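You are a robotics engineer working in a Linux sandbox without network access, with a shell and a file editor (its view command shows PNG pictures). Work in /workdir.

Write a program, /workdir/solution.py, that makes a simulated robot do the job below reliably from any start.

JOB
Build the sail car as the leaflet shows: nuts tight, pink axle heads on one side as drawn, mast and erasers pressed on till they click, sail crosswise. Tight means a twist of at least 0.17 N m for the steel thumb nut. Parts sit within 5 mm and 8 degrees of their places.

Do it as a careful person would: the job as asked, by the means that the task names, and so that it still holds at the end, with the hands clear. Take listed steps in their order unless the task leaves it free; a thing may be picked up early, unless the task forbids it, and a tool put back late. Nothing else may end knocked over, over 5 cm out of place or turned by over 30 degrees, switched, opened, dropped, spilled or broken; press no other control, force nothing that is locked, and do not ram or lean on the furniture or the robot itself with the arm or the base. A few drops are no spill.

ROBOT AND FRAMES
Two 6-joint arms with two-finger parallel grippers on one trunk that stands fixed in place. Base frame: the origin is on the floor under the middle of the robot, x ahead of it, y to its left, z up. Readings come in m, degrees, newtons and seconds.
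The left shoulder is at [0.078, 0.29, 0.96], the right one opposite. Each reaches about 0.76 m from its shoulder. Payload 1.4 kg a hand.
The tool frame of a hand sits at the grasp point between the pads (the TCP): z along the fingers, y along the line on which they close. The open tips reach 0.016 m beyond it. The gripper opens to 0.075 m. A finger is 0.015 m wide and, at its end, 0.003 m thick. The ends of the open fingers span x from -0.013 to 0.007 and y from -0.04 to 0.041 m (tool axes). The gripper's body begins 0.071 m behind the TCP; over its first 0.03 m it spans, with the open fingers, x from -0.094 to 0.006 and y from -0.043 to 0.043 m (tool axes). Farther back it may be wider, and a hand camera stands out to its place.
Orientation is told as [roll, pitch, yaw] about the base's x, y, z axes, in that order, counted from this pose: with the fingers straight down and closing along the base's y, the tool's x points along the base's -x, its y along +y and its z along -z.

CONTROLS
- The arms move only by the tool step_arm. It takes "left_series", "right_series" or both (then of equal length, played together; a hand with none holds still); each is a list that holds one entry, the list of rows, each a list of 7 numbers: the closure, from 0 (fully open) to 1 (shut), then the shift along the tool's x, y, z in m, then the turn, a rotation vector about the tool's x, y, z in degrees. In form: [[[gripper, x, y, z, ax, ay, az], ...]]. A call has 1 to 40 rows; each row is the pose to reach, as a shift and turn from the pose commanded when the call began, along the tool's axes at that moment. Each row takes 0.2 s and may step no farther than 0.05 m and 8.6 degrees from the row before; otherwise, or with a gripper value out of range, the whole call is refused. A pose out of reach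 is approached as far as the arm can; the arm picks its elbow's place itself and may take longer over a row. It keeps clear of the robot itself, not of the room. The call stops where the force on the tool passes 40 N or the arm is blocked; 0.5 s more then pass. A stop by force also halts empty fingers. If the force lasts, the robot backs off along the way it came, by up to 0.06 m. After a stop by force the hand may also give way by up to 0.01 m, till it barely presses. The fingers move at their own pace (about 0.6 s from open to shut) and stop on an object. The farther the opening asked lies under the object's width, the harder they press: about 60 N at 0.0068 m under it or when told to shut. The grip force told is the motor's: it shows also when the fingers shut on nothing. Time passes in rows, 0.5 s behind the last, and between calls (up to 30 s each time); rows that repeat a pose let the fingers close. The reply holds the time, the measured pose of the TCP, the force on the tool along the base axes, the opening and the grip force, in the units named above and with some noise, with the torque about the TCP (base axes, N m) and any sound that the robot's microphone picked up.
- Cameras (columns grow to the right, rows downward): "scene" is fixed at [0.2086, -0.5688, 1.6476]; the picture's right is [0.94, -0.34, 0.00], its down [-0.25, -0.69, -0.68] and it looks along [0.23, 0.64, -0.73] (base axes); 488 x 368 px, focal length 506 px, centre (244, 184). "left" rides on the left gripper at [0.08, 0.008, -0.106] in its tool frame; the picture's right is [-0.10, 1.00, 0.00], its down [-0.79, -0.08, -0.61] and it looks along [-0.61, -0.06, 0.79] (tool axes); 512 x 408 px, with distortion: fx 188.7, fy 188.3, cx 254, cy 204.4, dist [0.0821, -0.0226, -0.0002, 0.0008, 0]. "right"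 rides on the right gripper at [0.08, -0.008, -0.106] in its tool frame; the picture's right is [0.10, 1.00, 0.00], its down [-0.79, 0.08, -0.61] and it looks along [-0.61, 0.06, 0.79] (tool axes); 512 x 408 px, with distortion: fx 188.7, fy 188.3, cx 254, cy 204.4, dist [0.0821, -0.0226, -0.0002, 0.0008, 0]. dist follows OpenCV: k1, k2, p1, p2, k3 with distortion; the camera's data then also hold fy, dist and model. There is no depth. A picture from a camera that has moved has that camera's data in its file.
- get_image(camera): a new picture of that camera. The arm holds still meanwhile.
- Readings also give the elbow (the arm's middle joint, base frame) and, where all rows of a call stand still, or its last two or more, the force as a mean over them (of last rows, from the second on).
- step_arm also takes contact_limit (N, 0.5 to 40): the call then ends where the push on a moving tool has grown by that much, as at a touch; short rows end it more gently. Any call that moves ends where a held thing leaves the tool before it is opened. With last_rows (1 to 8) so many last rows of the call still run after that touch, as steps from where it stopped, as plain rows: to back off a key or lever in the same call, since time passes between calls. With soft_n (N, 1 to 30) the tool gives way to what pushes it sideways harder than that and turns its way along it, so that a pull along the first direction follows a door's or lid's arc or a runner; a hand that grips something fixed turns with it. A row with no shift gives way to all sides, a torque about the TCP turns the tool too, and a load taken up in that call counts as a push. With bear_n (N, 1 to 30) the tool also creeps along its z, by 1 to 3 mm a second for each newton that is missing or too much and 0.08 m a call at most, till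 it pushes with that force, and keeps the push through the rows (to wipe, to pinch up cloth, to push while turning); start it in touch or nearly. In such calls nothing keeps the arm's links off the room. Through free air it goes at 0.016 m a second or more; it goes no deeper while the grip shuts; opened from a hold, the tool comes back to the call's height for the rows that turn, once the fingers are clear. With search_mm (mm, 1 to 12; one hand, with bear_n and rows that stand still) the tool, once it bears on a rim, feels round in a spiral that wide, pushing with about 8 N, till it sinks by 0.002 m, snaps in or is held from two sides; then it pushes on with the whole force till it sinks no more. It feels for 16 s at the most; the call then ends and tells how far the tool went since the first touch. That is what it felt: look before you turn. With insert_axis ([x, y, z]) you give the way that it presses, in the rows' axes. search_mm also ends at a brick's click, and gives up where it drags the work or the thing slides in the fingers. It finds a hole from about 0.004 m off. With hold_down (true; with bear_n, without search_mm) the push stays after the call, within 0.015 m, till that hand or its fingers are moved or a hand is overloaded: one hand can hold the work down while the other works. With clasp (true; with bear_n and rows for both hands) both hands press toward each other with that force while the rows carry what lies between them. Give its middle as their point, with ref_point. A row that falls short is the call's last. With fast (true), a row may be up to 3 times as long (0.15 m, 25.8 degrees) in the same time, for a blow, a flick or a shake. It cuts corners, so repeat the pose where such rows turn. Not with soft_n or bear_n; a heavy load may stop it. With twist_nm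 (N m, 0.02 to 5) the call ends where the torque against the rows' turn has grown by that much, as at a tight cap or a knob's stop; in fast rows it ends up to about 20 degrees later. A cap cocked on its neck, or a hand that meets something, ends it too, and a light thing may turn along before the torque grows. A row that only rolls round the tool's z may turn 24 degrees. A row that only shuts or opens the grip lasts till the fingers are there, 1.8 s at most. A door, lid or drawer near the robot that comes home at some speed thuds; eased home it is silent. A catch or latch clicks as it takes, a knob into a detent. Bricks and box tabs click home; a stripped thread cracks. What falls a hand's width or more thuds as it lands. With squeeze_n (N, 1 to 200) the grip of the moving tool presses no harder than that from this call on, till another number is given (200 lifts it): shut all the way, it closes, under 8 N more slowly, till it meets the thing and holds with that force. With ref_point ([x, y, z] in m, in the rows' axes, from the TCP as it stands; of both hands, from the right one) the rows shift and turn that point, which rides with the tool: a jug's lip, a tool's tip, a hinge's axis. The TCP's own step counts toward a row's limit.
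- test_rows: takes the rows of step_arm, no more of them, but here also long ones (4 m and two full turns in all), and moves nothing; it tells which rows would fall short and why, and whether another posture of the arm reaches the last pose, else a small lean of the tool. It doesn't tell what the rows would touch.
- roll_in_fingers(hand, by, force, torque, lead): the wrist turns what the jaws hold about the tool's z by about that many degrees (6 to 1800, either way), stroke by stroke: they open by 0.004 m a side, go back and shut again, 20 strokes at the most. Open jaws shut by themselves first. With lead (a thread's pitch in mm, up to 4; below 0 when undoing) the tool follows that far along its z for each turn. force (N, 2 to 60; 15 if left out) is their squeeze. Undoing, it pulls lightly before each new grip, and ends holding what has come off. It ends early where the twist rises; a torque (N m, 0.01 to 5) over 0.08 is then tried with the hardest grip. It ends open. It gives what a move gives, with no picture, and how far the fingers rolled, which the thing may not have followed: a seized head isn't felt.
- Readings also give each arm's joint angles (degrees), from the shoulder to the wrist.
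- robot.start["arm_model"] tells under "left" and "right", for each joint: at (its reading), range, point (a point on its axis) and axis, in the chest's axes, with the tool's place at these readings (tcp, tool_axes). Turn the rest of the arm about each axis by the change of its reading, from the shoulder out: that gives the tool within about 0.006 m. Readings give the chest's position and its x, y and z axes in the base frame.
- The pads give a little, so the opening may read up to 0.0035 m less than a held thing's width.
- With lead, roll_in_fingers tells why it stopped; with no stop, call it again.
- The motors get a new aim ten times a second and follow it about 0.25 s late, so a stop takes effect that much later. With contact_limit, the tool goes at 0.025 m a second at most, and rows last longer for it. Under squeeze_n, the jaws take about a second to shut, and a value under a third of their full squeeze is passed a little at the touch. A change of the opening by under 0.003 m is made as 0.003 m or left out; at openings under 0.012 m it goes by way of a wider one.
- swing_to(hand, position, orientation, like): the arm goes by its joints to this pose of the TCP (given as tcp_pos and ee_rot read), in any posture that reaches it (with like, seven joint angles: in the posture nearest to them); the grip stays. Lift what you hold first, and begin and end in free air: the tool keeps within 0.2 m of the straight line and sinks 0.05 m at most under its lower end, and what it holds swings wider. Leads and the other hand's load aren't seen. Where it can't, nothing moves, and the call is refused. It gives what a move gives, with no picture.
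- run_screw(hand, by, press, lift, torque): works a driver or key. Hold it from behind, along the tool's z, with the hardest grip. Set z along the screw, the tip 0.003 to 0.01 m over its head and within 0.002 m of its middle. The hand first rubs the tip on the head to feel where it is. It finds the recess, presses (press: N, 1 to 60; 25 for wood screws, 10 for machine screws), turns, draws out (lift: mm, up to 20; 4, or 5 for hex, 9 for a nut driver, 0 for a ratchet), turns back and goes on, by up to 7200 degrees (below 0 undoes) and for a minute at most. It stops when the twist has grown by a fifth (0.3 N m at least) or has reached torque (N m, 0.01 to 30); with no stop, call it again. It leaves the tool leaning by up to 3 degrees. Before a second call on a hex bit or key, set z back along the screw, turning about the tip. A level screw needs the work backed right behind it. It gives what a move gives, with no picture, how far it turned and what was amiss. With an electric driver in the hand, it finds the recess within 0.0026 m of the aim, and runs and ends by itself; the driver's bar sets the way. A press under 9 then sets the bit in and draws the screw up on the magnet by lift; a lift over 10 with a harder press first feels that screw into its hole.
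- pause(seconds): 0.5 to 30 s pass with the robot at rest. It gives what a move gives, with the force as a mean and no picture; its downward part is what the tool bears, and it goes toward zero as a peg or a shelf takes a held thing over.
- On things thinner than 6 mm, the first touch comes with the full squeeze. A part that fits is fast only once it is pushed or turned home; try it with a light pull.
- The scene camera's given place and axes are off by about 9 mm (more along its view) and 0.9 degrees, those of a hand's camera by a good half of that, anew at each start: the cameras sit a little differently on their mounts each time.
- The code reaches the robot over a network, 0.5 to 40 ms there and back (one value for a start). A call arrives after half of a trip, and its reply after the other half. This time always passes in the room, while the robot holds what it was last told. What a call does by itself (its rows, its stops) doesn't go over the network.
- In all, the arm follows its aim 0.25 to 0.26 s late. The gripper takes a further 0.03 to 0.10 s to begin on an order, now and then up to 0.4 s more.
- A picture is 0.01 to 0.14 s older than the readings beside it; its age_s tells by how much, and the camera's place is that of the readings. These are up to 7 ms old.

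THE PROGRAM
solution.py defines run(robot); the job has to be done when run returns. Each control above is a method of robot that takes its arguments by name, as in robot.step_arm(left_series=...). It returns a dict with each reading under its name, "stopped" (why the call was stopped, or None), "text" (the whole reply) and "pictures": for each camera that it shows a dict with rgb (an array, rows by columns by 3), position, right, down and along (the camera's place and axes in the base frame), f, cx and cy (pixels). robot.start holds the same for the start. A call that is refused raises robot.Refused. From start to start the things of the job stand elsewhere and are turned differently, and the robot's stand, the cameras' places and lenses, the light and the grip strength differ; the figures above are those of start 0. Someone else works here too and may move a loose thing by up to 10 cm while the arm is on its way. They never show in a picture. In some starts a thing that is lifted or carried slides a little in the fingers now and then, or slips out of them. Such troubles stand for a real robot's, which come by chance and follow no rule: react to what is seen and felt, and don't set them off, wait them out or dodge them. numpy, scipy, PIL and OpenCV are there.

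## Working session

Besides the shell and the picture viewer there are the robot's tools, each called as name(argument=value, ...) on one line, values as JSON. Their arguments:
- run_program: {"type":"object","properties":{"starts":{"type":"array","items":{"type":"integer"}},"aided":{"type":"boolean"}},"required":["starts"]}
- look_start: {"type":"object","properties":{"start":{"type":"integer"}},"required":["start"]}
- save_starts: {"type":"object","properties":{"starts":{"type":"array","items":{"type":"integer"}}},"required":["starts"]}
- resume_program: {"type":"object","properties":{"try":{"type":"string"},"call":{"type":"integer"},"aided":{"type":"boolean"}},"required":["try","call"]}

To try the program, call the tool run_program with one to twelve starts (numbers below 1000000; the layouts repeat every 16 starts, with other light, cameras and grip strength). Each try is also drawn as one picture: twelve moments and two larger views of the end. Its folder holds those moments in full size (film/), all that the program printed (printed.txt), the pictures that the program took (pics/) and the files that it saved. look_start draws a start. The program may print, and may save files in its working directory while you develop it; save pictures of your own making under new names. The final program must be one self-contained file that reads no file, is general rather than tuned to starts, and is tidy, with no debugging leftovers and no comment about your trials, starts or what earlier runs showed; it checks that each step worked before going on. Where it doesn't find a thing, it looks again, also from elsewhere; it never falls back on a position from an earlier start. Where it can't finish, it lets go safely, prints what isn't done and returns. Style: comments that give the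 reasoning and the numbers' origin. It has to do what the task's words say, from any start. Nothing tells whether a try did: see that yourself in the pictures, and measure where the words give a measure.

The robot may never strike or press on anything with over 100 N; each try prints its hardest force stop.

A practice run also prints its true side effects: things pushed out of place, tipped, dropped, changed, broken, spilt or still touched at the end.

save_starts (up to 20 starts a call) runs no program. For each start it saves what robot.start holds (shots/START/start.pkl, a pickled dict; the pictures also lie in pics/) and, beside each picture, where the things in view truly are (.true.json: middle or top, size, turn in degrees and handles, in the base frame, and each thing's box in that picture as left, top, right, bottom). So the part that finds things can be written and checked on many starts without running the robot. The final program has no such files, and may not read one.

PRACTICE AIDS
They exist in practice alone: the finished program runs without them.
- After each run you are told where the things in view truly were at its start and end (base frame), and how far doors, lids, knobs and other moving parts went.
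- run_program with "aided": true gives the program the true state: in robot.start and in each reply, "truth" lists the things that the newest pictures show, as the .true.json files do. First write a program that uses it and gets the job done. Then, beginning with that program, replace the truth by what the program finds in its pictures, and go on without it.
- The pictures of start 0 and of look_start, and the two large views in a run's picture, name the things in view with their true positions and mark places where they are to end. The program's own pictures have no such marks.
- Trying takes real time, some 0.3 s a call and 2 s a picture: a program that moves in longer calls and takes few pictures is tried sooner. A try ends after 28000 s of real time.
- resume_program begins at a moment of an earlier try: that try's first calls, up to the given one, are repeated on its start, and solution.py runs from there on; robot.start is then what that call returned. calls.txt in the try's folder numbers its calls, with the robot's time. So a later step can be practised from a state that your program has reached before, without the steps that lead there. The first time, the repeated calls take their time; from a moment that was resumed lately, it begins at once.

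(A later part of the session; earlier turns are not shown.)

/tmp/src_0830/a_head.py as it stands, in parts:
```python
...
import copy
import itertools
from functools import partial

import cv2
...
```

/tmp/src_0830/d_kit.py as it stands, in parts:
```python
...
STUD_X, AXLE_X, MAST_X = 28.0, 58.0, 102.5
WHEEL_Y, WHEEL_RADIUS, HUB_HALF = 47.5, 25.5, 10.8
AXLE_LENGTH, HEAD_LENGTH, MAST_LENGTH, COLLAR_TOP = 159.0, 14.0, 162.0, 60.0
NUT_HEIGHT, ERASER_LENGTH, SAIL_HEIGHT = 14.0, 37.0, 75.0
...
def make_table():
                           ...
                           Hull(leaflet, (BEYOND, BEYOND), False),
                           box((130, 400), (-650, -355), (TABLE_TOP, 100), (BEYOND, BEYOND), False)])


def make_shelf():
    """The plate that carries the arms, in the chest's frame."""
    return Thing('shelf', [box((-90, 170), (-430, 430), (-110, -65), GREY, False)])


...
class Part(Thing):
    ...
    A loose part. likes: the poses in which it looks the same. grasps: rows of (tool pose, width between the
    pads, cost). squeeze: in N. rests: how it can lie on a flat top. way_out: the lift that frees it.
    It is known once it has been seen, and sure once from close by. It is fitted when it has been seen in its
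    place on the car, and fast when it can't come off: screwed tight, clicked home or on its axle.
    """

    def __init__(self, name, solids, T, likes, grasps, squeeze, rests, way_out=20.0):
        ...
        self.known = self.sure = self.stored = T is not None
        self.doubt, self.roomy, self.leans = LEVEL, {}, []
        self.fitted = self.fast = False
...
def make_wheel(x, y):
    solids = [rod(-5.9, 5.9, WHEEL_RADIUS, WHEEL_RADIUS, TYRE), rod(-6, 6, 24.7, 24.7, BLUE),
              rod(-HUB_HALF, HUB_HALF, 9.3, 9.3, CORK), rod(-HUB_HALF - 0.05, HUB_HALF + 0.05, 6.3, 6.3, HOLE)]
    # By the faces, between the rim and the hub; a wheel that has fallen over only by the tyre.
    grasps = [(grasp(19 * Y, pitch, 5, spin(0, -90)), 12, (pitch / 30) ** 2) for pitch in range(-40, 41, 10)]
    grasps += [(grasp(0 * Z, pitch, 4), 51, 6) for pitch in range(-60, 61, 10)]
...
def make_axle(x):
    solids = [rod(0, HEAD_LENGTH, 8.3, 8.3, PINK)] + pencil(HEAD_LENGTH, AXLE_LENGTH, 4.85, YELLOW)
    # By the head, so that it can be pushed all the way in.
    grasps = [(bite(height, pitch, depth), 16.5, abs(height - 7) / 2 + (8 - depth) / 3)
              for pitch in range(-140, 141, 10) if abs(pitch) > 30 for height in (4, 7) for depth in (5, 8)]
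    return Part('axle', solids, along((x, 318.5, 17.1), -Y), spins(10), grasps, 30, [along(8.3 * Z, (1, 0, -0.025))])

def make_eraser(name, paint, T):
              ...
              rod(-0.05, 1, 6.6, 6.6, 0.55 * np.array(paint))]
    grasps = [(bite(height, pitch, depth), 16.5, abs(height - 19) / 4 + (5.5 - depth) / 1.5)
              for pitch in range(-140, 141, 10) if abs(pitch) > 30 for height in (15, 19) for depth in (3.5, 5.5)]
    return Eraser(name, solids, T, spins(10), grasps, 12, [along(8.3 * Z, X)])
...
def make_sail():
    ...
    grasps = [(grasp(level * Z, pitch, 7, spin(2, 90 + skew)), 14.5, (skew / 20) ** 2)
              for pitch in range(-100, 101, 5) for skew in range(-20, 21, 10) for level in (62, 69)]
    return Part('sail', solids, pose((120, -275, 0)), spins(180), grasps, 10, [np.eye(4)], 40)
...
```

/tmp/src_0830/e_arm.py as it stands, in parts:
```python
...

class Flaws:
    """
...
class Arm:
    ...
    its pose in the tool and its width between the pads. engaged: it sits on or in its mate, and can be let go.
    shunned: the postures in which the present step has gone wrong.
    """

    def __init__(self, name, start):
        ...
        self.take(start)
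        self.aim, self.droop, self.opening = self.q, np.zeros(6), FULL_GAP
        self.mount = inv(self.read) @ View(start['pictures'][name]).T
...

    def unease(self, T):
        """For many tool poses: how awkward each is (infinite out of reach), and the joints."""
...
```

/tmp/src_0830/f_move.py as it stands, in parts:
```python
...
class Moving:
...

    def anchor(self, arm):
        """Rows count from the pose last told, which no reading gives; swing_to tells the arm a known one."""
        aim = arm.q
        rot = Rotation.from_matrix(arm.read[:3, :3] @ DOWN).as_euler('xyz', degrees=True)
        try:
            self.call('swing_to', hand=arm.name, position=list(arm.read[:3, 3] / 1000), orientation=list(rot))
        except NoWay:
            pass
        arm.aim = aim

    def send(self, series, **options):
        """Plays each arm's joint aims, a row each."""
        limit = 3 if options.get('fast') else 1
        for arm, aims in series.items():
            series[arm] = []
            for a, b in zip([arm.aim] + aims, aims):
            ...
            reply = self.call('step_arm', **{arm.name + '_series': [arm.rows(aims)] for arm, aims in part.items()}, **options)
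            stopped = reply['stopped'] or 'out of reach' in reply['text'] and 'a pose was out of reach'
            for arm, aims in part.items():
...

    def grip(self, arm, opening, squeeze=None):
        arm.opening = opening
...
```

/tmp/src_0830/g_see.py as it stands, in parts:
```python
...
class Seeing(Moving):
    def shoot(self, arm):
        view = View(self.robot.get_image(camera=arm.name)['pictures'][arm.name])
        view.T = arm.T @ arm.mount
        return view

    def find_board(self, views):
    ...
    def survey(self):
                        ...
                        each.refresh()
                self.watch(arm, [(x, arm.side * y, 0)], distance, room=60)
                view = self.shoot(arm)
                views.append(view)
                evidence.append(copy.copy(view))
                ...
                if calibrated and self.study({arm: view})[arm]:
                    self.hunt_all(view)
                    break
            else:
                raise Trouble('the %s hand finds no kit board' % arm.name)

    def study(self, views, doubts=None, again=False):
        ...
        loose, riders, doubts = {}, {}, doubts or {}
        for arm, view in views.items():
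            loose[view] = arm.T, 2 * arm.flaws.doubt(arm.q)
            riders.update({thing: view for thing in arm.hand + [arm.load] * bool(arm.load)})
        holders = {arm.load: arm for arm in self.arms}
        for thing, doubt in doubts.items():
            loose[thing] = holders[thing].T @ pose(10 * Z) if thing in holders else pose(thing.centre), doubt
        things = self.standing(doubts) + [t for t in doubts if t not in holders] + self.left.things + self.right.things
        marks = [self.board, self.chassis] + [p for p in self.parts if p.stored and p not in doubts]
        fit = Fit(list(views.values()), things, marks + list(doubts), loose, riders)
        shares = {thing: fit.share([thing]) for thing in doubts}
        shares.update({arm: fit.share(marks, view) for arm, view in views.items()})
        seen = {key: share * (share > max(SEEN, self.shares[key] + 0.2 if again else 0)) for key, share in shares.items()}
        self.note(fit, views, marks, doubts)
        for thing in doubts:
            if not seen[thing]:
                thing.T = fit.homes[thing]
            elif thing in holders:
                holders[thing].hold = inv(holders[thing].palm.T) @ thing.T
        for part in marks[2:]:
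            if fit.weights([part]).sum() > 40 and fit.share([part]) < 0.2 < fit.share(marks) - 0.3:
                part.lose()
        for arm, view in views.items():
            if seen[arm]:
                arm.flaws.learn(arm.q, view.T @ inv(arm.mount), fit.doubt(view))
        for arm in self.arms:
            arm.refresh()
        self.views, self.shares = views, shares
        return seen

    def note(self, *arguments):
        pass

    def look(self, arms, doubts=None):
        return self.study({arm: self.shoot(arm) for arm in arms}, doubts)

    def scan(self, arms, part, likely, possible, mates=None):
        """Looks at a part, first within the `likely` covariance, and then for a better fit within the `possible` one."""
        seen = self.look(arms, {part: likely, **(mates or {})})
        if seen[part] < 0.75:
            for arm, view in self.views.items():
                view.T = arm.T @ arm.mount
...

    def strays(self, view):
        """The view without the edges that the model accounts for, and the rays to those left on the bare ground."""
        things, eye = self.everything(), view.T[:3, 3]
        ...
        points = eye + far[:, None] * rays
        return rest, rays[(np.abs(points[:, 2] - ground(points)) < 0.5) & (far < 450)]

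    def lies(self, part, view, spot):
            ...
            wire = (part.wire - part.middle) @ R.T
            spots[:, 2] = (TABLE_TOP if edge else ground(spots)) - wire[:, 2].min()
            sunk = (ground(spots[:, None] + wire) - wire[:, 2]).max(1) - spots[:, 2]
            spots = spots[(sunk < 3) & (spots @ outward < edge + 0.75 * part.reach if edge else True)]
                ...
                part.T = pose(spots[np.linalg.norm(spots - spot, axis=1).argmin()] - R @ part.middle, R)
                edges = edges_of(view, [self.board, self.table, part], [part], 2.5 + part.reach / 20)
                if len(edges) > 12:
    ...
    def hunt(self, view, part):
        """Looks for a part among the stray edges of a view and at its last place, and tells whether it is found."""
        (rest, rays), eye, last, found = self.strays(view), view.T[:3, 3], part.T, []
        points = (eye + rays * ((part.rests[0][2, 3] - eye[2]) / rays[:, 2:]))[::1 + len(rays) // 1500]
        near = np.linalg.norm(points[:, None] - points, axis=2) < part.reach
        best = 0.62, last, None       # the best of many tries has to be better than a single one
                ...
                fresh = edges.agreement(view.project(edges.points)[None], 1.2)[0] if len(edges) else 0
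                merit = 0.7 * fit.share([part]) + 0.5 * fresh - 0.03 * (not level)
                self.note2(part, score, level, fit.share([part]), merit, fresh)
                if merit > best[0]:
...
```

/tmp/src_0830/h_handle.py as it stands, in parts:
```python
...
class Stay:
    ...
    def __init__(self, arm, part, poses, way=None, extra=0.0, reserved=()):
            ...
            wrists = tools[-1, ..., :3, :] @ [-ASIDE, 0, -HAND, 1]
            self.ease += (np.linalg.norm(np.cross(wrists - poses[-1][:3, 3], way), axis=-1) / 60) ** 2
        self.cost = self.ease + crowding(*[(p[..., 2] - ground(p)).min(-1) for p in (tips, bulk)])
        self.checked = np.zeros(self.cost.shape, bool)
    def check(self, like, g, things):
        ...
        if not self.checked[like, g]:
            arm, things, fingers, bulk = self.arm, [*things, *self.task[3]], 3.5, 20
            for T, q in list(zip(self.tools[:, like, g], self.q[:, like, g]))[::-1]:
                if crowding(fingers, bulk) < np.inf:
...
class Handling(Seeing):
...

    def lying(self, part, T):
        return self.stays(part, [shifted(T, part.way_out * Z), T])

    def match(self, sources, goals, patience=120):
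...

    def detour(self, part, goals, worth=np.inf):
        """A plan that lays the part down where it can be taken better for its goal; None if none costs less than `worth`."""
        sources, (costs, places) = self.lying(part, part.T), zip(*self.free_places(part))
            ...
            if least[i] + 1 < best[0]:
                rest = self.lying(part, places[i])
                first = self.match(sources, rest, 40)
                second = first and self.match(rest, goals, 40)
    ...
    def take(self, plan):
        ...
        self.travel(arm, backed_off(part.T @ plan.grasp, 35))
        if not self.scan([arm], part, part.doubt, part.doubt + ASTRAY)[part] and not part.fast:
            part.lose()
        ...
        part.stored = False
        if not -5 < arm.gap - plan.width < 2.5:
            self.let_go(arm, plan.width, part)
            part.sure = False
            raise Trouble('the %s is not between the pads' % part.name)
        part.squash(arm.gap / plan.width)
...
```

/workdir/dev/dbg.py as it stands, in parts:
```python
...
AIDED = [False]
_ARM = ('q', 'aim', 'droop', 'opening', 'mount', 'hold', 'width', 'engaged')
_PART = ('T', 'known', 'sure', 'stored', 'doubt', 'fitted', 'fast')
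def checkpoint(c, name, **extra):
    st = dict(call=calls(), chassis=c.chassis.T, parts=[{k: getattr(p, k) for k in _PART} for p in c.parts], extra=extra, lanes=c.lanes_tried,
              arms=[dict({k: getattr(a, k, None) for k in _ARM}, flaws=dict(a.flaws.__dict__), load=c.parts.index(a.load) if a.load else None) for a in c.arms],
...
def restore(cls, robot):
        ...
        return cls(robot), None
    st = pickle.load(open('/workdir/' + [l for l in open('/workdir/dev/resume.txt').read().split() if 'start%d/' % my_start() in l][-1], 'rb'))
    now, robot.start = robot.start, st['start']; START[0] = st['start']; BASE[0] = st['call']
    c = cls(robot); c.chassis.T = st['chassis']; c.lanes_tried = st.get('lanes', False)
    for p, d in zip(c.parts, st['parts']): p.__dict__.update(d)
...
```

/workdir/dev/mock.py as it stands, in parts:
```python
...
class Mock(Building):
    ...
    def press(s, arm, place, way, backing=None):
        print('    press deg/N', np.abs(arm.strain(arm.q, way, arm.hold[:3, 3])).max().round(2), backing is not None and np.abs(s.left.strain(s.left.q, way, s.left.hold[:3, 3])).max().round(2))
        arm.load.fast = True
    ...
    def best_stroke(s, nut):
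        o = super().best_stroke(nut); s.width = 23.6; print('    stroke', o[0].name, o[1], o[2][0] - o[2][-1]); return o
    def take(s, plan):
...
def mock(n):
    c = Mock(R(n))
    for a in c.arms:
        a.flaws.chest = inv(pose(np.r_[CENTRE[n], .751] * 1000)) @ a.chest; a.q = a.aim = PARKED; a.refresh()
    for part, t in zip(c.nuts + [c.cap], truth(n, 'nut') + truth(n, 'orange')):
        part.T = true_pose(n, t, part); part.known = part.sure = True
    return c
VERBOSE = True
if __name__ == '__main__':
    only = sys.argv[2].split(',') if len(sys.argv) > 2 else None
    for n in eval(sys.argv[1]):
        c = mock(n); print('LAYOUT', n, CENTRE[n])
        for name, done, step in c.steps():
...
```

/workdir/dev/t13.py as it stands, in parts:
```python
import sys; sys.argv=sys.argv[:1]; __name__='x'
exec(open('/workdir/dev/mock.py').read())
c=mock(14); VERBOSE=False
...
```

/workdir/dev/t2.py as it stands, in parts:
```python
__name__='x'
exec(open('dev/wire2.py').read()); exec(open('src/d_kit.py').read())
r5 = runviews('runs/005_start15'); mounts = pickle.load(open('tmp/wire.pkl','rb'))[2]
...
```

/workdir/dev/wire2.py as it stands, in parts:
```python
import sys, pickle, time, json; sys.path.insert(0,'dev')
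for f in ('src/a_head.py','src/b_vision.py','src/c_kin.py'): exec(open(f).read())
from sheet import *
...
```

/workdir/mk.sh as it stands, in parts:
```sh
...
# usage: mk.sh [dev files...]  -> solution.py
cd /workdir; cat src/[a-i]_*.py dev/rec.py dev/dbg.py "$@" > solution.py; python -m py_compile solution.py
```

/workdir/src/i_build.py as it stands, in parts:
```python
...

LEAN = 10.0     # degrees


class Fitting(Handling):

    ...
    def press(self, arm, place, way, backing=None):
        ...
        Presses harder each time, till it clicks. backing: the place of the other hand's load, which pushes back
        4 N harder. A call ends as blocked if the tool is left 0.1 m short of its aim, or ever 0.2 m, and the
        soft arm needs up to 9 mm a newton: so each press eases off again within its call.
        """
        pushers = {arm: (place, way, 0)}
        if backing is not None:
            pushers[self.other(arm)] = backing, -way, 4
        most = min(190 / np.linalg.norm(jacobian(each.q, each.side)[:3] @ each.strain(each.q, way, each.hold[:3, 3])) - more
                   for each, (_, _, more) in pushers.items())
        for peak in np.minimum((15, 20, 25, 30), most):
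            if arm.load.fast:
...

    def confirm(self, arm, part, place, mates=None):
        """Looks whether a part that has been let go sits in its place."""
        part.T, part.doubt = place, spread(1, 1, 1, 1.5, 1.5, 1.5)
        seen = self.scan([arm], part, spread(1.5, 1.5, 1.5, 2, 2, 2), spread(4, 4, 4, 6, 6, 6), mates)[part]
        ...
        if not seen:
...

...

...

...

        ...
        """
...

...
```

View /workdir/tmp/a.png

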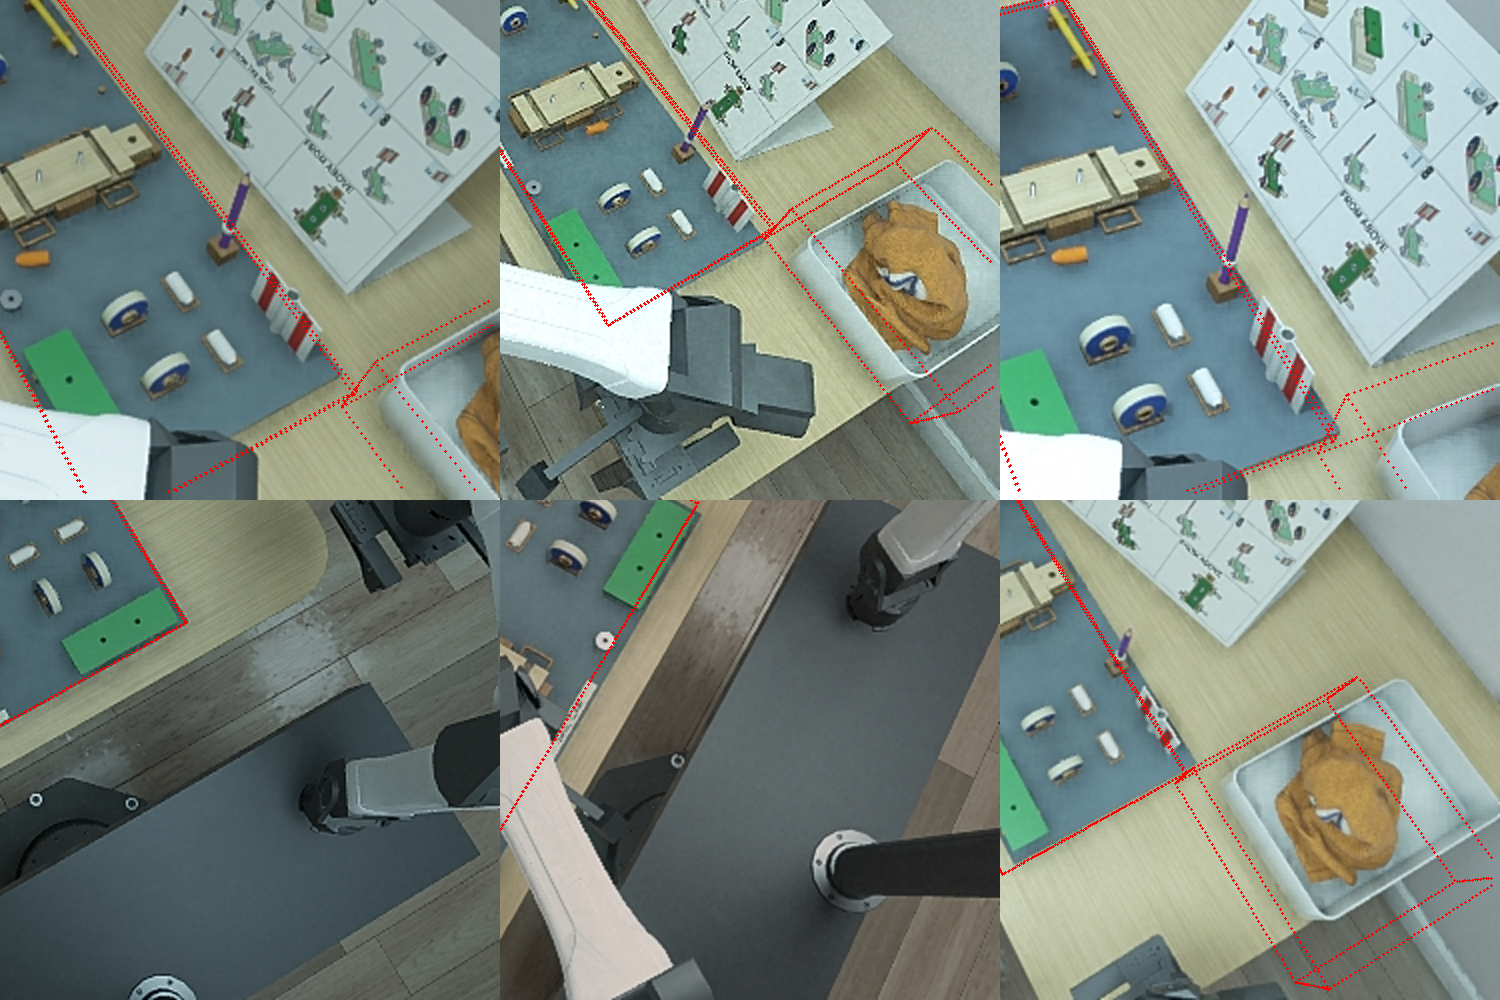

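```bash
cd /workdir; cat > /tmp/e1.py <<'E'
import sys; sys.path.insert(0, '/workdir/dev')
from tools import *
edit('src/a_head.py', ("import itertools\n", "import itertools\nimport re\n"))
edit('src/d_kit.py',
 ("WHEEL_Y, WHEEL_RADIUS, HUB_HALF = 47.5, 25.5, 10.8", "WHEEL_Y, WHEEL_RADIUS, HUB_HALF = 47.5, 25.5, 11.1"),
 ("AXLE_LENGTH, HEAD_LENGTH, MAST_LENGTH, COLLAR_TOP = 159.0,", "AXLE_LENGTH, HEAD_LENGTH, MAST_LENGTH, COLLAR_TOP = 159.5,"),
 ("box((130, 400), (-650, -355),", "box((142, 400), (-650, -372),"),
 ('''    """The plate that carries the arms, in the chest's frame."""
    return Thing('shelf', [box((-90, 170), (-430, 430), (-110, -65), GREY, False)])''',
  '''    """The plate that carries the arms, in the chest's frame, with the margin that test_rows shows the robot to keep."""
    return Thing('shelf', [box((-90, 166), (-440, 440), (-172, -100), GREY, False)])'''),
 ("rod(-6, 6, 24.7, 24.7, BLUE),\n              rod(-HUB_HALF, HUB_HALF, 9.3, 9.3, CORK)", "rod(-6, 6, 25, 25, BLUE),\n              rod(-HUB_HALF, HUB_HALF, 9.2, 9.2, CORK)"),
 ("spin(0, -90)), 12, (pitch / 30) ** 2)", "spin(0, -90)), 13, (pitch / 30) ** 2)"),
 ("[rod(0, HEAD_LENGTH, 8.3, 8.3, PINK)] + pencil(HEAD_LENGTH, AXLE_LENGTH, 4.85, YELLOW)", "[rod(0, HEAD_LENGTH, 8.6, 8.6, PINK)] + pencil(HEAD_LENGTH, AXLE_LENGTH, 5.3, YELLOW)"),
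 ('''    grasps = [(bite(height, pitch, depth), 16.5, abs(height - 7) / 2 + (8 - depth) / 3)
              for pitch in range(-140, 141, 10) if abs(pitch) > 30 for height in (4, 7) for depth in (5, 8)]
    return Part('axle', solids, along((x, 318.5, 17.1), -Y), spins(10), grasps, 30, [along(8.3 * Z, (1, 0, -0.025))])''',
  '''    grasps = [(bite(height, pitch, depth), 15.7, abs(height - 6.5) / 2 + (8 - depth) / 4)
              for pitch in range(-140, 141, 10) if abs(pitch) > 30 for height in (2.5, 4.5, 6.5) for depth in (5, 8)]
    axle = Part('axle', solids, along((x, 318.7, 17.1), -Y), spins(10), grasps, 30, [along(8.6 * Z, (1, 0, -0.025))])
    axle.excess = 1.0       # the wheel's hub beside the soft head reads only 1.6 mm wider
    return axle'''),
 ("        self.doubt, self.roomy, self.leans = LEVEL, {}, []", "        self.doubt, self.roomy, self.leans, self.excess = LEVEL, {}, [], 2.5"),
 ("pads, cost). squeeze: in N. rests: how it can lie on a flat top. way_out: the lift that frees it.\n", "pads, cost). squeeze: in N. rests: how it can lie on a flat top. way_out: the lift that frees it.\n    excess: pads that stay so much farther apart than its width hold something else.\n"),
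 ("for height in (15, 19) for depth in (3.5, 5.5)]", "for height in (15, 19) for depth in (2.5, 4, 5.5)]"),
 ("abs(height - 19) / 4 + (5.5 - depth) / 1.5)", "abs(height - 19) / 4 + (5.5 - depth) ** 2 / 4)"),
 ("for pitch in range(-100, 101, 5) for skew in range(-20, 21, 10) for level in (62, 69)]", "for pitch in range(-100, 101, 5) for skew in range(-30, 31, 10) for level in (62, 69)]"),
)
edit('src/e_arm.py',
 ('''class Flaws:''', '''class Slip(Trouble):
    """What the pads held has slid between them, or out."""


class Flaws:'''),
 ('''    def unease(self, T):''', '''    def give(self, q, way, at):
        """By how many mm the tool's aim must lead for each newton of a push along `way`."""
        return np.linalg.norm(jacobian(q, self.side)[:3] @ self.strain(q, way, at))

    def unease(self, T):'''),
 ("    shunned: the postures in which the present step has gone wrong.\n", "    shunned: the postures in which the present step has gone wrong. cast: its camera's colour cast.\n"),
 ("self.aim, self.droop, self.opening = self.q, np.zeros(6), FULL_GAP", "self.aim, self.droop, self.opening, self.cast = self.q, np.zeros(6), FULL_GAP, np.zeros(3)"),
)
between('src/f_move.py', "    def anchor(self, arm):", "    def send(", '''    def anchor(self, arm):
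        """Rows count from the pose last told, which no reading gives; swing_to tells the arm a known one."""
        for _ in range(2):
            aim = arm.q
            rot = Rotation.from_matrix(arm.read[:3, :3] @ DOWN).as_euler('xyz', degrees=True)
            try:
                self.call('swing_to', hand=arm.name, position=list(arm.read[:3, 3] / 1000), orientation=list(rot))
                break
            except NoWay:
                # It doesn't set out from the edge of what the robot allows, so the aim is first led back by rows.
                self.call('step_arm', **{arm.name + '_series': [arm.rows(arm.paced([arm.aim, aim]))]})
            finally:
                arm.aim = aim

''')
between('src/f_move.py', "            stopped = reply['stopped'] or", "    def grip(", '''            stopped, short = reply['stopped'], re.search(r'out of reach.*?row (\\d+)', reply['text'])
            for arm, aims in part.items():
                arm.aim = arm.q if stopped else ([arm.aim] + aims)[int(short[1]) - 1 if short else -1]
                if stopped or short:
                    self.anchor(arm)
            if stopped or short:
                raise (Slip if 'left the tool' in (stopped or '') else Trouble)(stopped or 'a pose was out of reach')

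''')
edit('src/g_see.py',
 ('''                self.watch(arm, [(x, arm.side * y, 0)], distance, room=60)
                view = self.shoot(arm)
''', '''                try:
                    self.watch(arm, [(x, arm.side * y, 0)], distance, room=50)
                except NoWay:
                    continue
                view = self.shoot(arm)
'''),
 ('''                    self.hunt_all(view)
                    break
''', '''                    self.hunt_all(view)
                    self.park(arm)
                    break
'''),
 ('''        view.T = arm.T @ arm.mount
        return view
''', '''        view.T, view.arm = arm.T @ arm.mount, arm
        return view
'''),
)
between('src/g_see.py', "        self.note(fit, views, marks, doubts)", "    def note(", '''        for arm, view in views.items():
            if seen[arm]:
                self.balance(view, things)
        for thing in doubts:
            tint = self.tint(views.values(), things, thing)
            if not seen[thing] or tint < 0.3:
                # With too few edges, its colours may still show that it is where it was taken to be.
                rider = riders.get(thing)
                thing.T = (rider.T @ inv(fit.homes[rider]) if rider else np.eye(4)) @ fit.homes[thing]
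                seen[thing] = SEEN * (not again and self.tint(views.values(), things, thing) > 0.7)
            elif thing in holders:
                holders[thing].hold = inv(holders[thing].palm.T) @ thing.T
        self.note(fit, views, marks, doubts, seen)
        for part in marks[2:]:
            if fit.weights([part]).sum() > 15 and fit.share([part]) < 0.25 < fit.share(marks) - 0.3:
                if self.tint(views.values(), things, part) < 0.4:
                    part.lose()
        for arm, view in views.items():
            if seen[arm]:
                arm.flaws.learn(arm.q, view.T @ inv(arm.mount), fit.doubt(view))
        for arm in self.arms:
            arm.refresh()
        self.views, self.shares = views, shares
        return seen

    def colours(self, view, things, px):
        """At these pixels: the picture's hues, the model's hues, and the number of the thing that the model shows."""
        _, colour, owner = render(things, view.T[:3, 3], view.rays(px))
        return hues(view.rgb[px[:, 1], px[:, 0]]), hues(colour), owner

    def balance(self, view, things):
        """Takes the colour cast of the light and the camera from the board's bare top."""
        found, wanted, _ = self.colours(view, things, np.mgrid[:view.size[0]:16, :view.size[1]:16].reshape(2, -1).T)
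        bare = np.abs(wanted - hues(np.array(SLATE[0]))).max(1) < 0.01
        if bare.sum() > 60:
            view.arm.cast = np.median((found - wanted)[bare], axis=0)

    def tint(self, views, things, part):
        """Which share of a part's pixels is nearer to its hue than to that of what lies behind; 0.5 where that tells nothing."""
        votes = []
        for view in views:
            px = view.project(apply(part.T, part.wire))
            px = px[view.inside(px, -200)]
            if len(px) and part.solids[0].paint is not STEEL:
                grid = np.linspace(*np.clip([px.min(0), px.max(0)], 0, view.size - 1), 30).astype(int)
                px = np.unique(np.dstack(np.meshgrid(*grid.T)).reshape(-1, 2), axis=0)
                found, wanted, owner = self.colours(view, things, px)
                behind = self.colours(view, [thing for thing in things if thing is not part], px)[1]
                near, far, apart = np.linalg.norm([found - view.arm.cast - wanted, found - view.arm.cast - behind, wanted - behind], axis=2)
                votes += list((near < far)[(owner == things.index(part)) & (apart > 0.12)])
        return (sum(votes) + 3) / (len(votes) + 6)

''')
edit('src/g_see.py',
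 ('''    def strays(self, view):
        """The view without the edges that the model accounts for, and the rays to those left on the bare ground."""''',
  '''    def floor(self, points):
        """The height of the flat top under the points on which a part could lie: the car's, the board's or the table's."""
        return np.where((np.abs(points[..., :2]) <= (80, 28)).all(-1), DECK_TOP if self.deck.fitted else CHASSIS_TOP, ground(points))

    def strays(self, view):
        """The view without the edges that the model accounts for, and the points where the others lie on a flat top."""'''),
 ("return rest, rays[(np.abs(points[:, 2] - ground(points)) < 0.5) & (far < 450)]", "return rest, points[(np.abs(points[:, 2] - self.floor(points)) < 0.5) & (far < 450)]"),
 ("spots[:, 2] = (TABLE_TOP if edge else ground(spots)) - wire[:, 2].min()", "spots[:, 2] = (TABLE_TOP if edge else self.floor(spots)) - wire[:, 2].min()"),
 ("sunk = (ground(spots[:, None] + wire) - wire[:, 2])", "sunk = (self.floor(spots[:, None] + wire) - wire[:, 2])"),
 ("edges = edges_of(view, [self.board, self.table, part], [part], 2.5 + part.reach / 20)", "edges = edges_of(view, [self.board, self.table, self.chassis, part] + [self.deck] * self.deck.fitted,\n                                 [part], 2.5 + part.reach / 20)"),
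 ('''        (rest, rays), eye, last, found = self.strays(view), view.T[:3, 3], part.T, []
        points = (eye + rays * ((part.rests[0][2, 3] - eye[2]) / rays[:, 2:]))[::1 + len(rays) // 1500]
''', '''        (rest, points), eye, last, found = self.strays(view), view.T[:3, 3], part.T, []
        points = points[::1 + len(points) // 1500]
        points = points + (eye - points) * part.rests[0][2, 3] / (eye[2] - points[:, 2:])
'''),
 ('''                merit = 0.7 * fit.share([part]) + 0.5 * fresh - 0.03 * (not level)
''', '''                tint = self.tint([view], things, part)
                merit = 0.7 * fit.share([part]) + 0.5 * fresh - 0.03 * (not level) + min(tint - 0.5, 0.25)
'''),
)
edit('src/h_handle.py',
 ('''            self.ease += (np.linalg.norm(np.cross(wrists - poses[-1][:3, 3], way), axis=-1) / 60) ** 2
''', '''            self.ease += (np.linalg.norm(np.cross(wrists - poses[-1][:3, 3], way), axis=-1) / 60) ** 2
'''),
 ('''            arm, things, fingers, bulk = self.arm, [*things, *self.task[3]], 3.5, 20
''', '''            arm, things, bulk = self.arm, [*things, *self.task[3]], 20
            # The fingers must also have room to close: a holder's rim or the part's neighbour may lie between them.
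            arm.show(self.q[-2, like, g], self.tools[-2, like, g], self.part.widths[g])
            fingers = clearance(arm.fingers, things, 3.5)
'''),
 ('''        if not self.scan([arm], part, part.doubt, part.doubt + ASTRAY)[part] and not part.fast:''',
  '''        if not self.scan([arm], part, part.doubt, 9 * part.doubt if part.fitted else part.doubt + ASTRAY)[part] and not part.fast:'''),
 ('''        if not -5 < arm.gap - plan.width < 2.5:
            self.let_go(arm, plan.width, part)
            part.sure = False
''', '''        if not -5 < arm.gap - plan.width < part.excess:
            self.let_go(arm, plan.width, part)
'''),
 ('''    def lying(self, part, T):
        return self.stays(part, [shifted(T, part.way_out * Z), T])
''', '''    def lying(self, part, T, reserved=()):
        return [Stay(arm, part, [shifted(T, part.way_out * Z), T], None, 0, reserved) for arm in self.arms]
'''),
 ('''    def detour(self, part, goals, worth=np.inf):
        """A plan that lays the part down where it can be taken better for its goal; None if none costs less than `worth`."""''',
  '''    def detour(self, part, goals, worth=np.inf, later=()):
        """
        A plan that lays the part down where it can be taken better for its goal, also with the `later` things
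        there. None if no such plan costs less than `worth`.
        """'''),
 ('''                rest = self.lying(part, places[i])
''', '''                rest = self.lying(part, places[i], later)
'''),
)
edit('src/i_build.py',
 ('''        4 N harder. A call ends as blocked if the tool is left 0.1 m short of its aim, or ever 0.2 m, and the
        soft arm needs up to 9 mm a newton: so each press eases off again within its call.
        """
        pushers = {arm: (place, way, 0)}
        if backing is not None:
            pushers[self.other(arm)] = backing, -way, 4
        most = min(190 / np.linalg.norm(jacobian(each.q, each.side)[:3] @ each.strain(each.q, way, each.hold[:3, 3])) - more
                   for each, (_, _, more) in pushers.items())
''', '''        2 N harder. A call ends as blocked if the tool is left 0.1 m short of its aim, or ever 0.2 m, and the
        soft arm needs up to 9 mm a newton: so each press eases off again within its call. Nor may one hand be
        aimed closer than about 30 mm to the other.
        """
        pushers, lead = {arm: (place, way, 0)}, 190
        if backing is not None:
            pushers[self.other(arm)] = backing, -way, 2
            lead = np.linalg.norm(apply(self.left.T, TIP * Z) - apply(self.right.T, TIP * Z)) - 30
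        most = min(lead / each.give(each.q, way, each.hold[:3, 3]) - more for each, (_, _, more) in pushers.items())
'''),
 ('''    def confirm(self, arm, part, place, mates=None):
        """Looks whether a part that has been let go sits in its place."""
        part.T, part.doubt = place, spread(1, 1, 1, 1.5, 1.5, 1.5)
        seen = self.scan([arm], part, spread(1.5, 1.5, 1.5, 2, 2, 2), spread(4, 4, 4, 6, 6, 6), mates)[part]
''', '''    def confirm(self, arm, part, place, mates=None, doubt=PLACED):
        """Looks whether a part that has been let go sits in its place."""
        part.T, part.doubt = place, doubt
        seen = self.scan([arm], part, doubt, 9 * doubt, mates)[part]
'''),
 ("LEAN = 10.0     # degrees\n", "LEAN = 10.0     # degrees\n# How far off a part may be that has been put in its place, and an axle in its groove.\nPLACED, GROOVED = spread(1.3, 1.3, 1.3, 1.8, 1.8, 1.8), spread(0.4, 2.5, 0.3, 0.2, 1, 0.3)\n"),
 ('''            self.send({arm: [arm.flaws.joints(T) + lead]})
''', '''            try:
                self.send({arm: [arm.flaws.joints(T) + lead]})
            except Slip:
                break
'''),
)
between('src/i_build.py', "            nut.T, stroke = pose(nut.p), yaws[0] - yaws[-1]", "            self.sweep(arm, NUT_OPEN, self.around(nut, pitch, self.way_back(arm, nut, pitch, yaws, middle)))", '''            nut.T = pose(nut.p)
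            if (not twists or twists[-1] < LOOSE) and not self.run_down(arm, nut, pitch, yaws):
                continue
''')
edit('src/i_build.py',
 ('''    def screw_down(self, nut):''', '''    def run_down(self, arm, nut, pitch, yaws):
        """
        Turns the nut with a light grip, four turns at the most, and tells whether it should be seated by now.
        The picture tells its height to half a turn. Too many turns do no harm: the grip just slips.
        """
        left, stroke = 360 * (nut.p[2] - NUT_SEAT + 1), yaws[0] - yaws[-1]
        for _ in range(int(np.ceil(np.clip(left, 250, 1300) / stroke))):
            self.sweep(arm, NUT_OPEN, self.around(nut, pitch, self.way_back(arm, nut, pitch, yaws, 0)), squeeze_n=200.0)
            try:
                self.sweep(arm, NUT_LIGHT, self.around(nut, pitch, yaws))
            except Slip:
                return True
            nut.T = pose(nut.p - Z * np.clip(stroke / 360, 0, nut.p[2] - NUT_SEAT))
        self.grip(arm, NUT_OPEN)
        return left < 1500

    def screw_down(self, nut):'''),
)
between('src/i_build.py', "    def lanes_clear(self):", "    def fit_wheel(", '''    def make_room(self):
        """The mast's eraser is laid elsewhere if it lies where the car grows, or where that will keep the hands from it."""
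        cap, later = self.cap, [copy.copy(part) for part in (*self.wheels, self.mast, self.sail)]
        places = [along((x, y, WHEEL_RADIUS), Y) for x in (-AXLE_X, AXLE_X) for y in (-WHEEL_Y, WHEEL_Y)]
        for part, T in zip(later, places + [pose((MAST_X, 0, MAST_FOOT + z)) for z in (0, COLLAR_TOP)]):
            part.T = T
        top = self.on_car((MAST_X, 0, MAST_FOOT + MAST_LENGTH - SOCKET))
        goals = self.stays(cap, [shifted(top, (SOCKET + 10) * Z), top], -Z)
        if self.holder(cap):
            return self.put_down(self.holder(cap))
        if in_lanes(apply(cap.T, cap.wire)).any() or not self.match(self.lying(cap, cap.T, later), self.lying(cap, cap.T)):
            plan = self.detour(cap, goals, later=later)
            if plan:
                self.go_round(plan)
        self.room_made = True

''')
between('src/i_build.py', "        for each, part, T in ((self.right, far, far.T), (arm, axle, place)):", "    def fit_mast(", '''        self.let_go(self.right)
        self.park(self.right)
        self.let_go(arm)
        for wheel in (near, far):
            wheel.T = wheel.nearest(along((x, np.sign(wheel.p[1]) * (WHEEL_Y - 0.5), WHEEL_RADIUS), Y))
        self.confirm(arm, axle, place, doubt=GROOVED)

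    def fit_hub(self, hub, axle, x):
        """The left hand holds the axle's head, and first pushes it home, so that the right wheel leaves room."""
        seat = partial(self.on_car, (x, HEAD_END - AXLE_LENGTH + SOCKET, AXLE_HEIGHT), -Y)
        arm, place = self.approach(hub, seat, Y, SOCKET, 14, {}, True, [self.right])
        self.regrip(axle, axle.T, -Y, [self.left], self.room_for(arm, self.tool_for(arm, place)))
        self.lean({self.left: [(axle.T, -force * Y) for force in (2, 4, 6, 6, 6, 4, 2)]})
        self.snap(arm, place, Y, axle.T)
        axle.fast = hub.fast
        self.let_go(arm)
        self.let_go(self.left)
        self.confirm(self.left, axle, axle.nearest(self.on_car((x, HEAD_END, AXLE_HEIGHT), -Y)), doubt=GROOVED)
        self.confirm(arm, hub, place)

''')
edit('src/i_build.py',
 ("    lanes_tried = False\n", "    room_made = False\n"),
 ("yield 'making room', self.lanes_clear(), self.clear_lanes", "yield 'making room', self.room_made, self.make_room"),
 ('''        for i, (_, end) in ends:
            yield 'the %s hub eraser' % end, self.hubs[1 - i].fast, partial(self.fit_hub, self.hubs[1 - i], self.axles[i])''',
  '''        for i, (x, end) in ends:
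            yield 'the %s hub eraser' % end, self.hubs[1 - i].fast, partial(self.fit_hub, self.hubs[1 - i], self.axles[i], x)'''),
)
edit('dev/dbg.py', ("lanes=c.lanes_tried", "lanes=c.room_made"), ("c.lanes_tried = st", "c.room_made = st"), ("'width', 'engaged')", "'width', 'engaged', 'cast')"))
E
python /tmp/e1.py && python - <<'E'
import sys; sys.path.insert(0, '/workdir/dev')
from tools import *
edit('/workdir/dev/mock.py', ("np.abs(arm.strain(arm.q, way, arm.hold[:3, 3])).max().round(2), backing is not None and np.abs(s.left.strain(s.left.q, way, s.left.hold[:3, 3])).max().round(2))", "arm.give(arm.q, way, arm.hold[:3, 3]).round(1), backing is not None and s.left.give(s.left.q, way, s.left.hold[:3, 3]).round(1))"),
 ("print('    press deg/N',", "if VERBOSE: print('    press mm/N',"), ("; print('    stroke', o[0].name, o[1], o[2][0] - o[2][-1]); return o", "; VERBOSE and print('    stroke', o[0].name, o[1], o[2][0] - o[2][-1]); return o"),
 ("a.q = a.aim = PARKED; a.refresh()\n    for part", "a.q = a.aim = PARKED\n        if seed: a.flaws.x[:12] = FL[(2 * seed + (a.side > 0)) % len(FL)]\n        a.refresh()\n    for part"),
 ("    c = Mock(R(n))\n", "    seed, n = n // 16 * (n + 1), n % 16; c = Mock(R(n))\n"),
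 ("print('LAYOUT', n, CENTRE[n])", "print('LAYOUT', n, n % 16, CENTRE[n % 16])"),
 ("VERBOSE = True\n", "VERBOSE = True\nFL = pickle.load(open('/workdir/dev/flaws.pkl', 'rb'))\n"))
import glob, pickle, numpy as np
FL = []
for run in sorted(glob.glob('/workdir/runs/0[12][09]_start*')):
    f = sorted(glob.glob(run + '/cp_*.pkl'), key=lambda f: -len(f))
    if f:
        try: FL += [a['flaws']['x'][:12] for a in pickle.load(open(sorted(f, key=lambda f: int(f.split('_')[-1][:-4]))[-1], 'rb'))['arms']]
        except Exception as e: print(run, e)
np.set_printoptions(precision=2, suppress=True, linewidth=170); print(len(FL), np.mean(FL, 0), np.std(FL, 0)); pickle.dump(FL, open('/workdir/dev/flaws.pkl', 'wb'))
E
(timeout 550 python dev/mock.py "range(16,24)" hub > tmp/m1.txt 2>&1 &  timeout 550 python dev/mock.py "range(24,32)" hub > tmp/m2.txt 2>&1; wait); cat tmp/m1.txt tmp/m2.txt | grep "LAYOUT\|FAIL\|press\|Error\|line\|total" | tr '\n' ' ' | sed 's/LAYOUT/\nL/g; s/    press mm.N/|/g'
```

```text
/workdir/runs/010_start15 invalid literal for int() with base 10: 'nuthover'
/workdir/runs/010_start4 invalid literal for int() with base 10: 'nuthover'
28 [-0.22 -0.71  0.45 -0.49 -0.17  0.05  0.    0.06  0.01  0.45  0.49  0.02] [0.68 0.43 0.45 1.5  1.78 2.1  0.   0.03 0.07 0.27 0.48 0.04]

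L 16 0 (0.498, 0.095)   FAIL the rear axle no way to take the axle to its place   FAIL the front axle no way to take the axle to its place   FAIL the rear hub eraser no hand can take the axle where it sits   FAIL the front hub eraser no hand can take the axle where it sits total cpu 15 sim 419 
L 17 1 (0.498, 0.045)   FAIL the rear axle no way to take the axle to its place   FAIL the front axle no way to take the axle to its place   FAIL the rear hub eraser no hand can take the axle where it sits   FAIL the front hub eraser no hand can take the axle where it sits total cpu 30 sim 424 
L 18 2 (0.498, 0.095)   FAIL the rear axle no way to take the axle to its place   FAIL the front axle no way to take the axle to its place   FAIL the rear hub eraser no hand can take the axle where it sits   FAIL the front hub eraser no hand can take the axle where it sits total cpu 45 sim 411 
L 19 3 (0.498, 0.095)   FAIL the rear axle no way to take the axle to its place   FAIL the front axle no way to take the axle to its place   FAIL the rear hub eraser no hand can take the axle where it sits   FAIL the front hub eraser no hand can take the axle where it sits total cpu 60 sim 405 
L 20 4 (0.498, -0.005)   FAIL the rear axle no way to take the axle to its place   FAIL the front axle no way to take the axle to its place   FAIL the rear hub eraser no hand can take the axle where it sits   FAIL the front hub eraser no hand can take the axle where it sits total cpu 73 sim 420 
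L 21 5 (0.448, 0.045)   FAIL the rear axle no way to take the axle to its place   FAIL the front axle no way to take the axle to its place   FAIL the rear hub eraser no hand can take the axle where it sits   FAIL the front hub eraser no hand can take the axle where it sits total cpu 88 sim 415 
L 22 6 (0.448, 0.095)   FAIL the rear axle no way to take the axle to its place   FAIL the front axle no way to take the axle to its place   FAIL the rear hub eraser no hand can take the axle where it sits   FAIL the front hub eraser no hand can take the axle where it sits total cpu 103 sim 404 
L 23 7 (0.498, 0.045)   FAIL the rear axle no way to take the axle to its place   FAIL the front axle no way to take the axle to its place   FAIL the rear hub eraser no hand can take the axle where it sits   FAIL the front hub eraser no hand can take the axle where it sits total cpu 117 sim 428 
L 24 8 (0.448, -0.005)   FAIL the rear axle no way to take the axle to its place   FAIL the front axle no way to take the axle to its place   FAIL the rear hub eraser no hand can take the axle where it sits   FAIL the front hub eraser no hand can take the axle where it sits total cpu 15 sim 396 
L 25 9 (0.498, 0.045)   FAIL the rear axle no way to take the axle to its place   FAIL the front axle no way to take the axle to its place   FAIL the rear hub eraser no hand can take the axle where it sits   FAIL the front hub eraser no hand can take the axle where it sits   FAIL the mast eraser no way to take the mast eraser to its place total cpu 32 sim 381 
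L 26 10 (0.498, 0.045)   FAIL the rear axle no way to take the axle to its place   FAIL the front axle no way to take the axle to its place   FAIL the rear hub eraser no hand can take the axle where it sits   FAIL the front hub eraser no hand can take the axle where it sits total cpu 46 sim 422 
L 27 11 (0.498, -0.005)   FAIL the rear axle no way to take the axle to its place   FAIL the front axle no way to take the axle to its place   FAIL the rear hub eraser no hand can take the axle where it sits   FAIL the front hub eraser no hand can take the axle where it sits total cpu 60 sim 416 
L 28 12 (0.498, 0.095)   FAIL the rear axle no way to take the axle to its place   FAIL the front axle no way to take the axle to its place   FAIL the rear hub eraser no hand can take the axle where it sits   FAIL the front hub eraser no hand can take the axle where it sits total cpu 76 sim 407 
L 29 13 (0.448, 0.095)   FAIL the rear axle no way to take the axle to its place   FAIL the front axle no way to take the axle to its place   FAIL the rear hub eraser no hand can take the axle where it sits   FAIL the front hub eraser no hand can take the axle where it sits total cpu 103 sim 428 
L 30 14 (0.448, 0.145)   FAIL the rear axle no way to take the axle to its place   FAIL the front axle no way to take the axle to its place   FAIL the rear hub eraser no hand can take the axle where it sits   FAIL the front hub eraser no hand can take the axle where it sits total cpu 116 sim 375 
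L 31 15 (0.448, 0.095)   FAIL the rear axle no way to take the axle to its place   FAIL the front axle no way to take the axle to its place   FAIL the rear hub eraser no hand can take the axle where it sits   FAIL the front hub eraser no hand can take the axle where it sits total cpu 130 sim 371 
```

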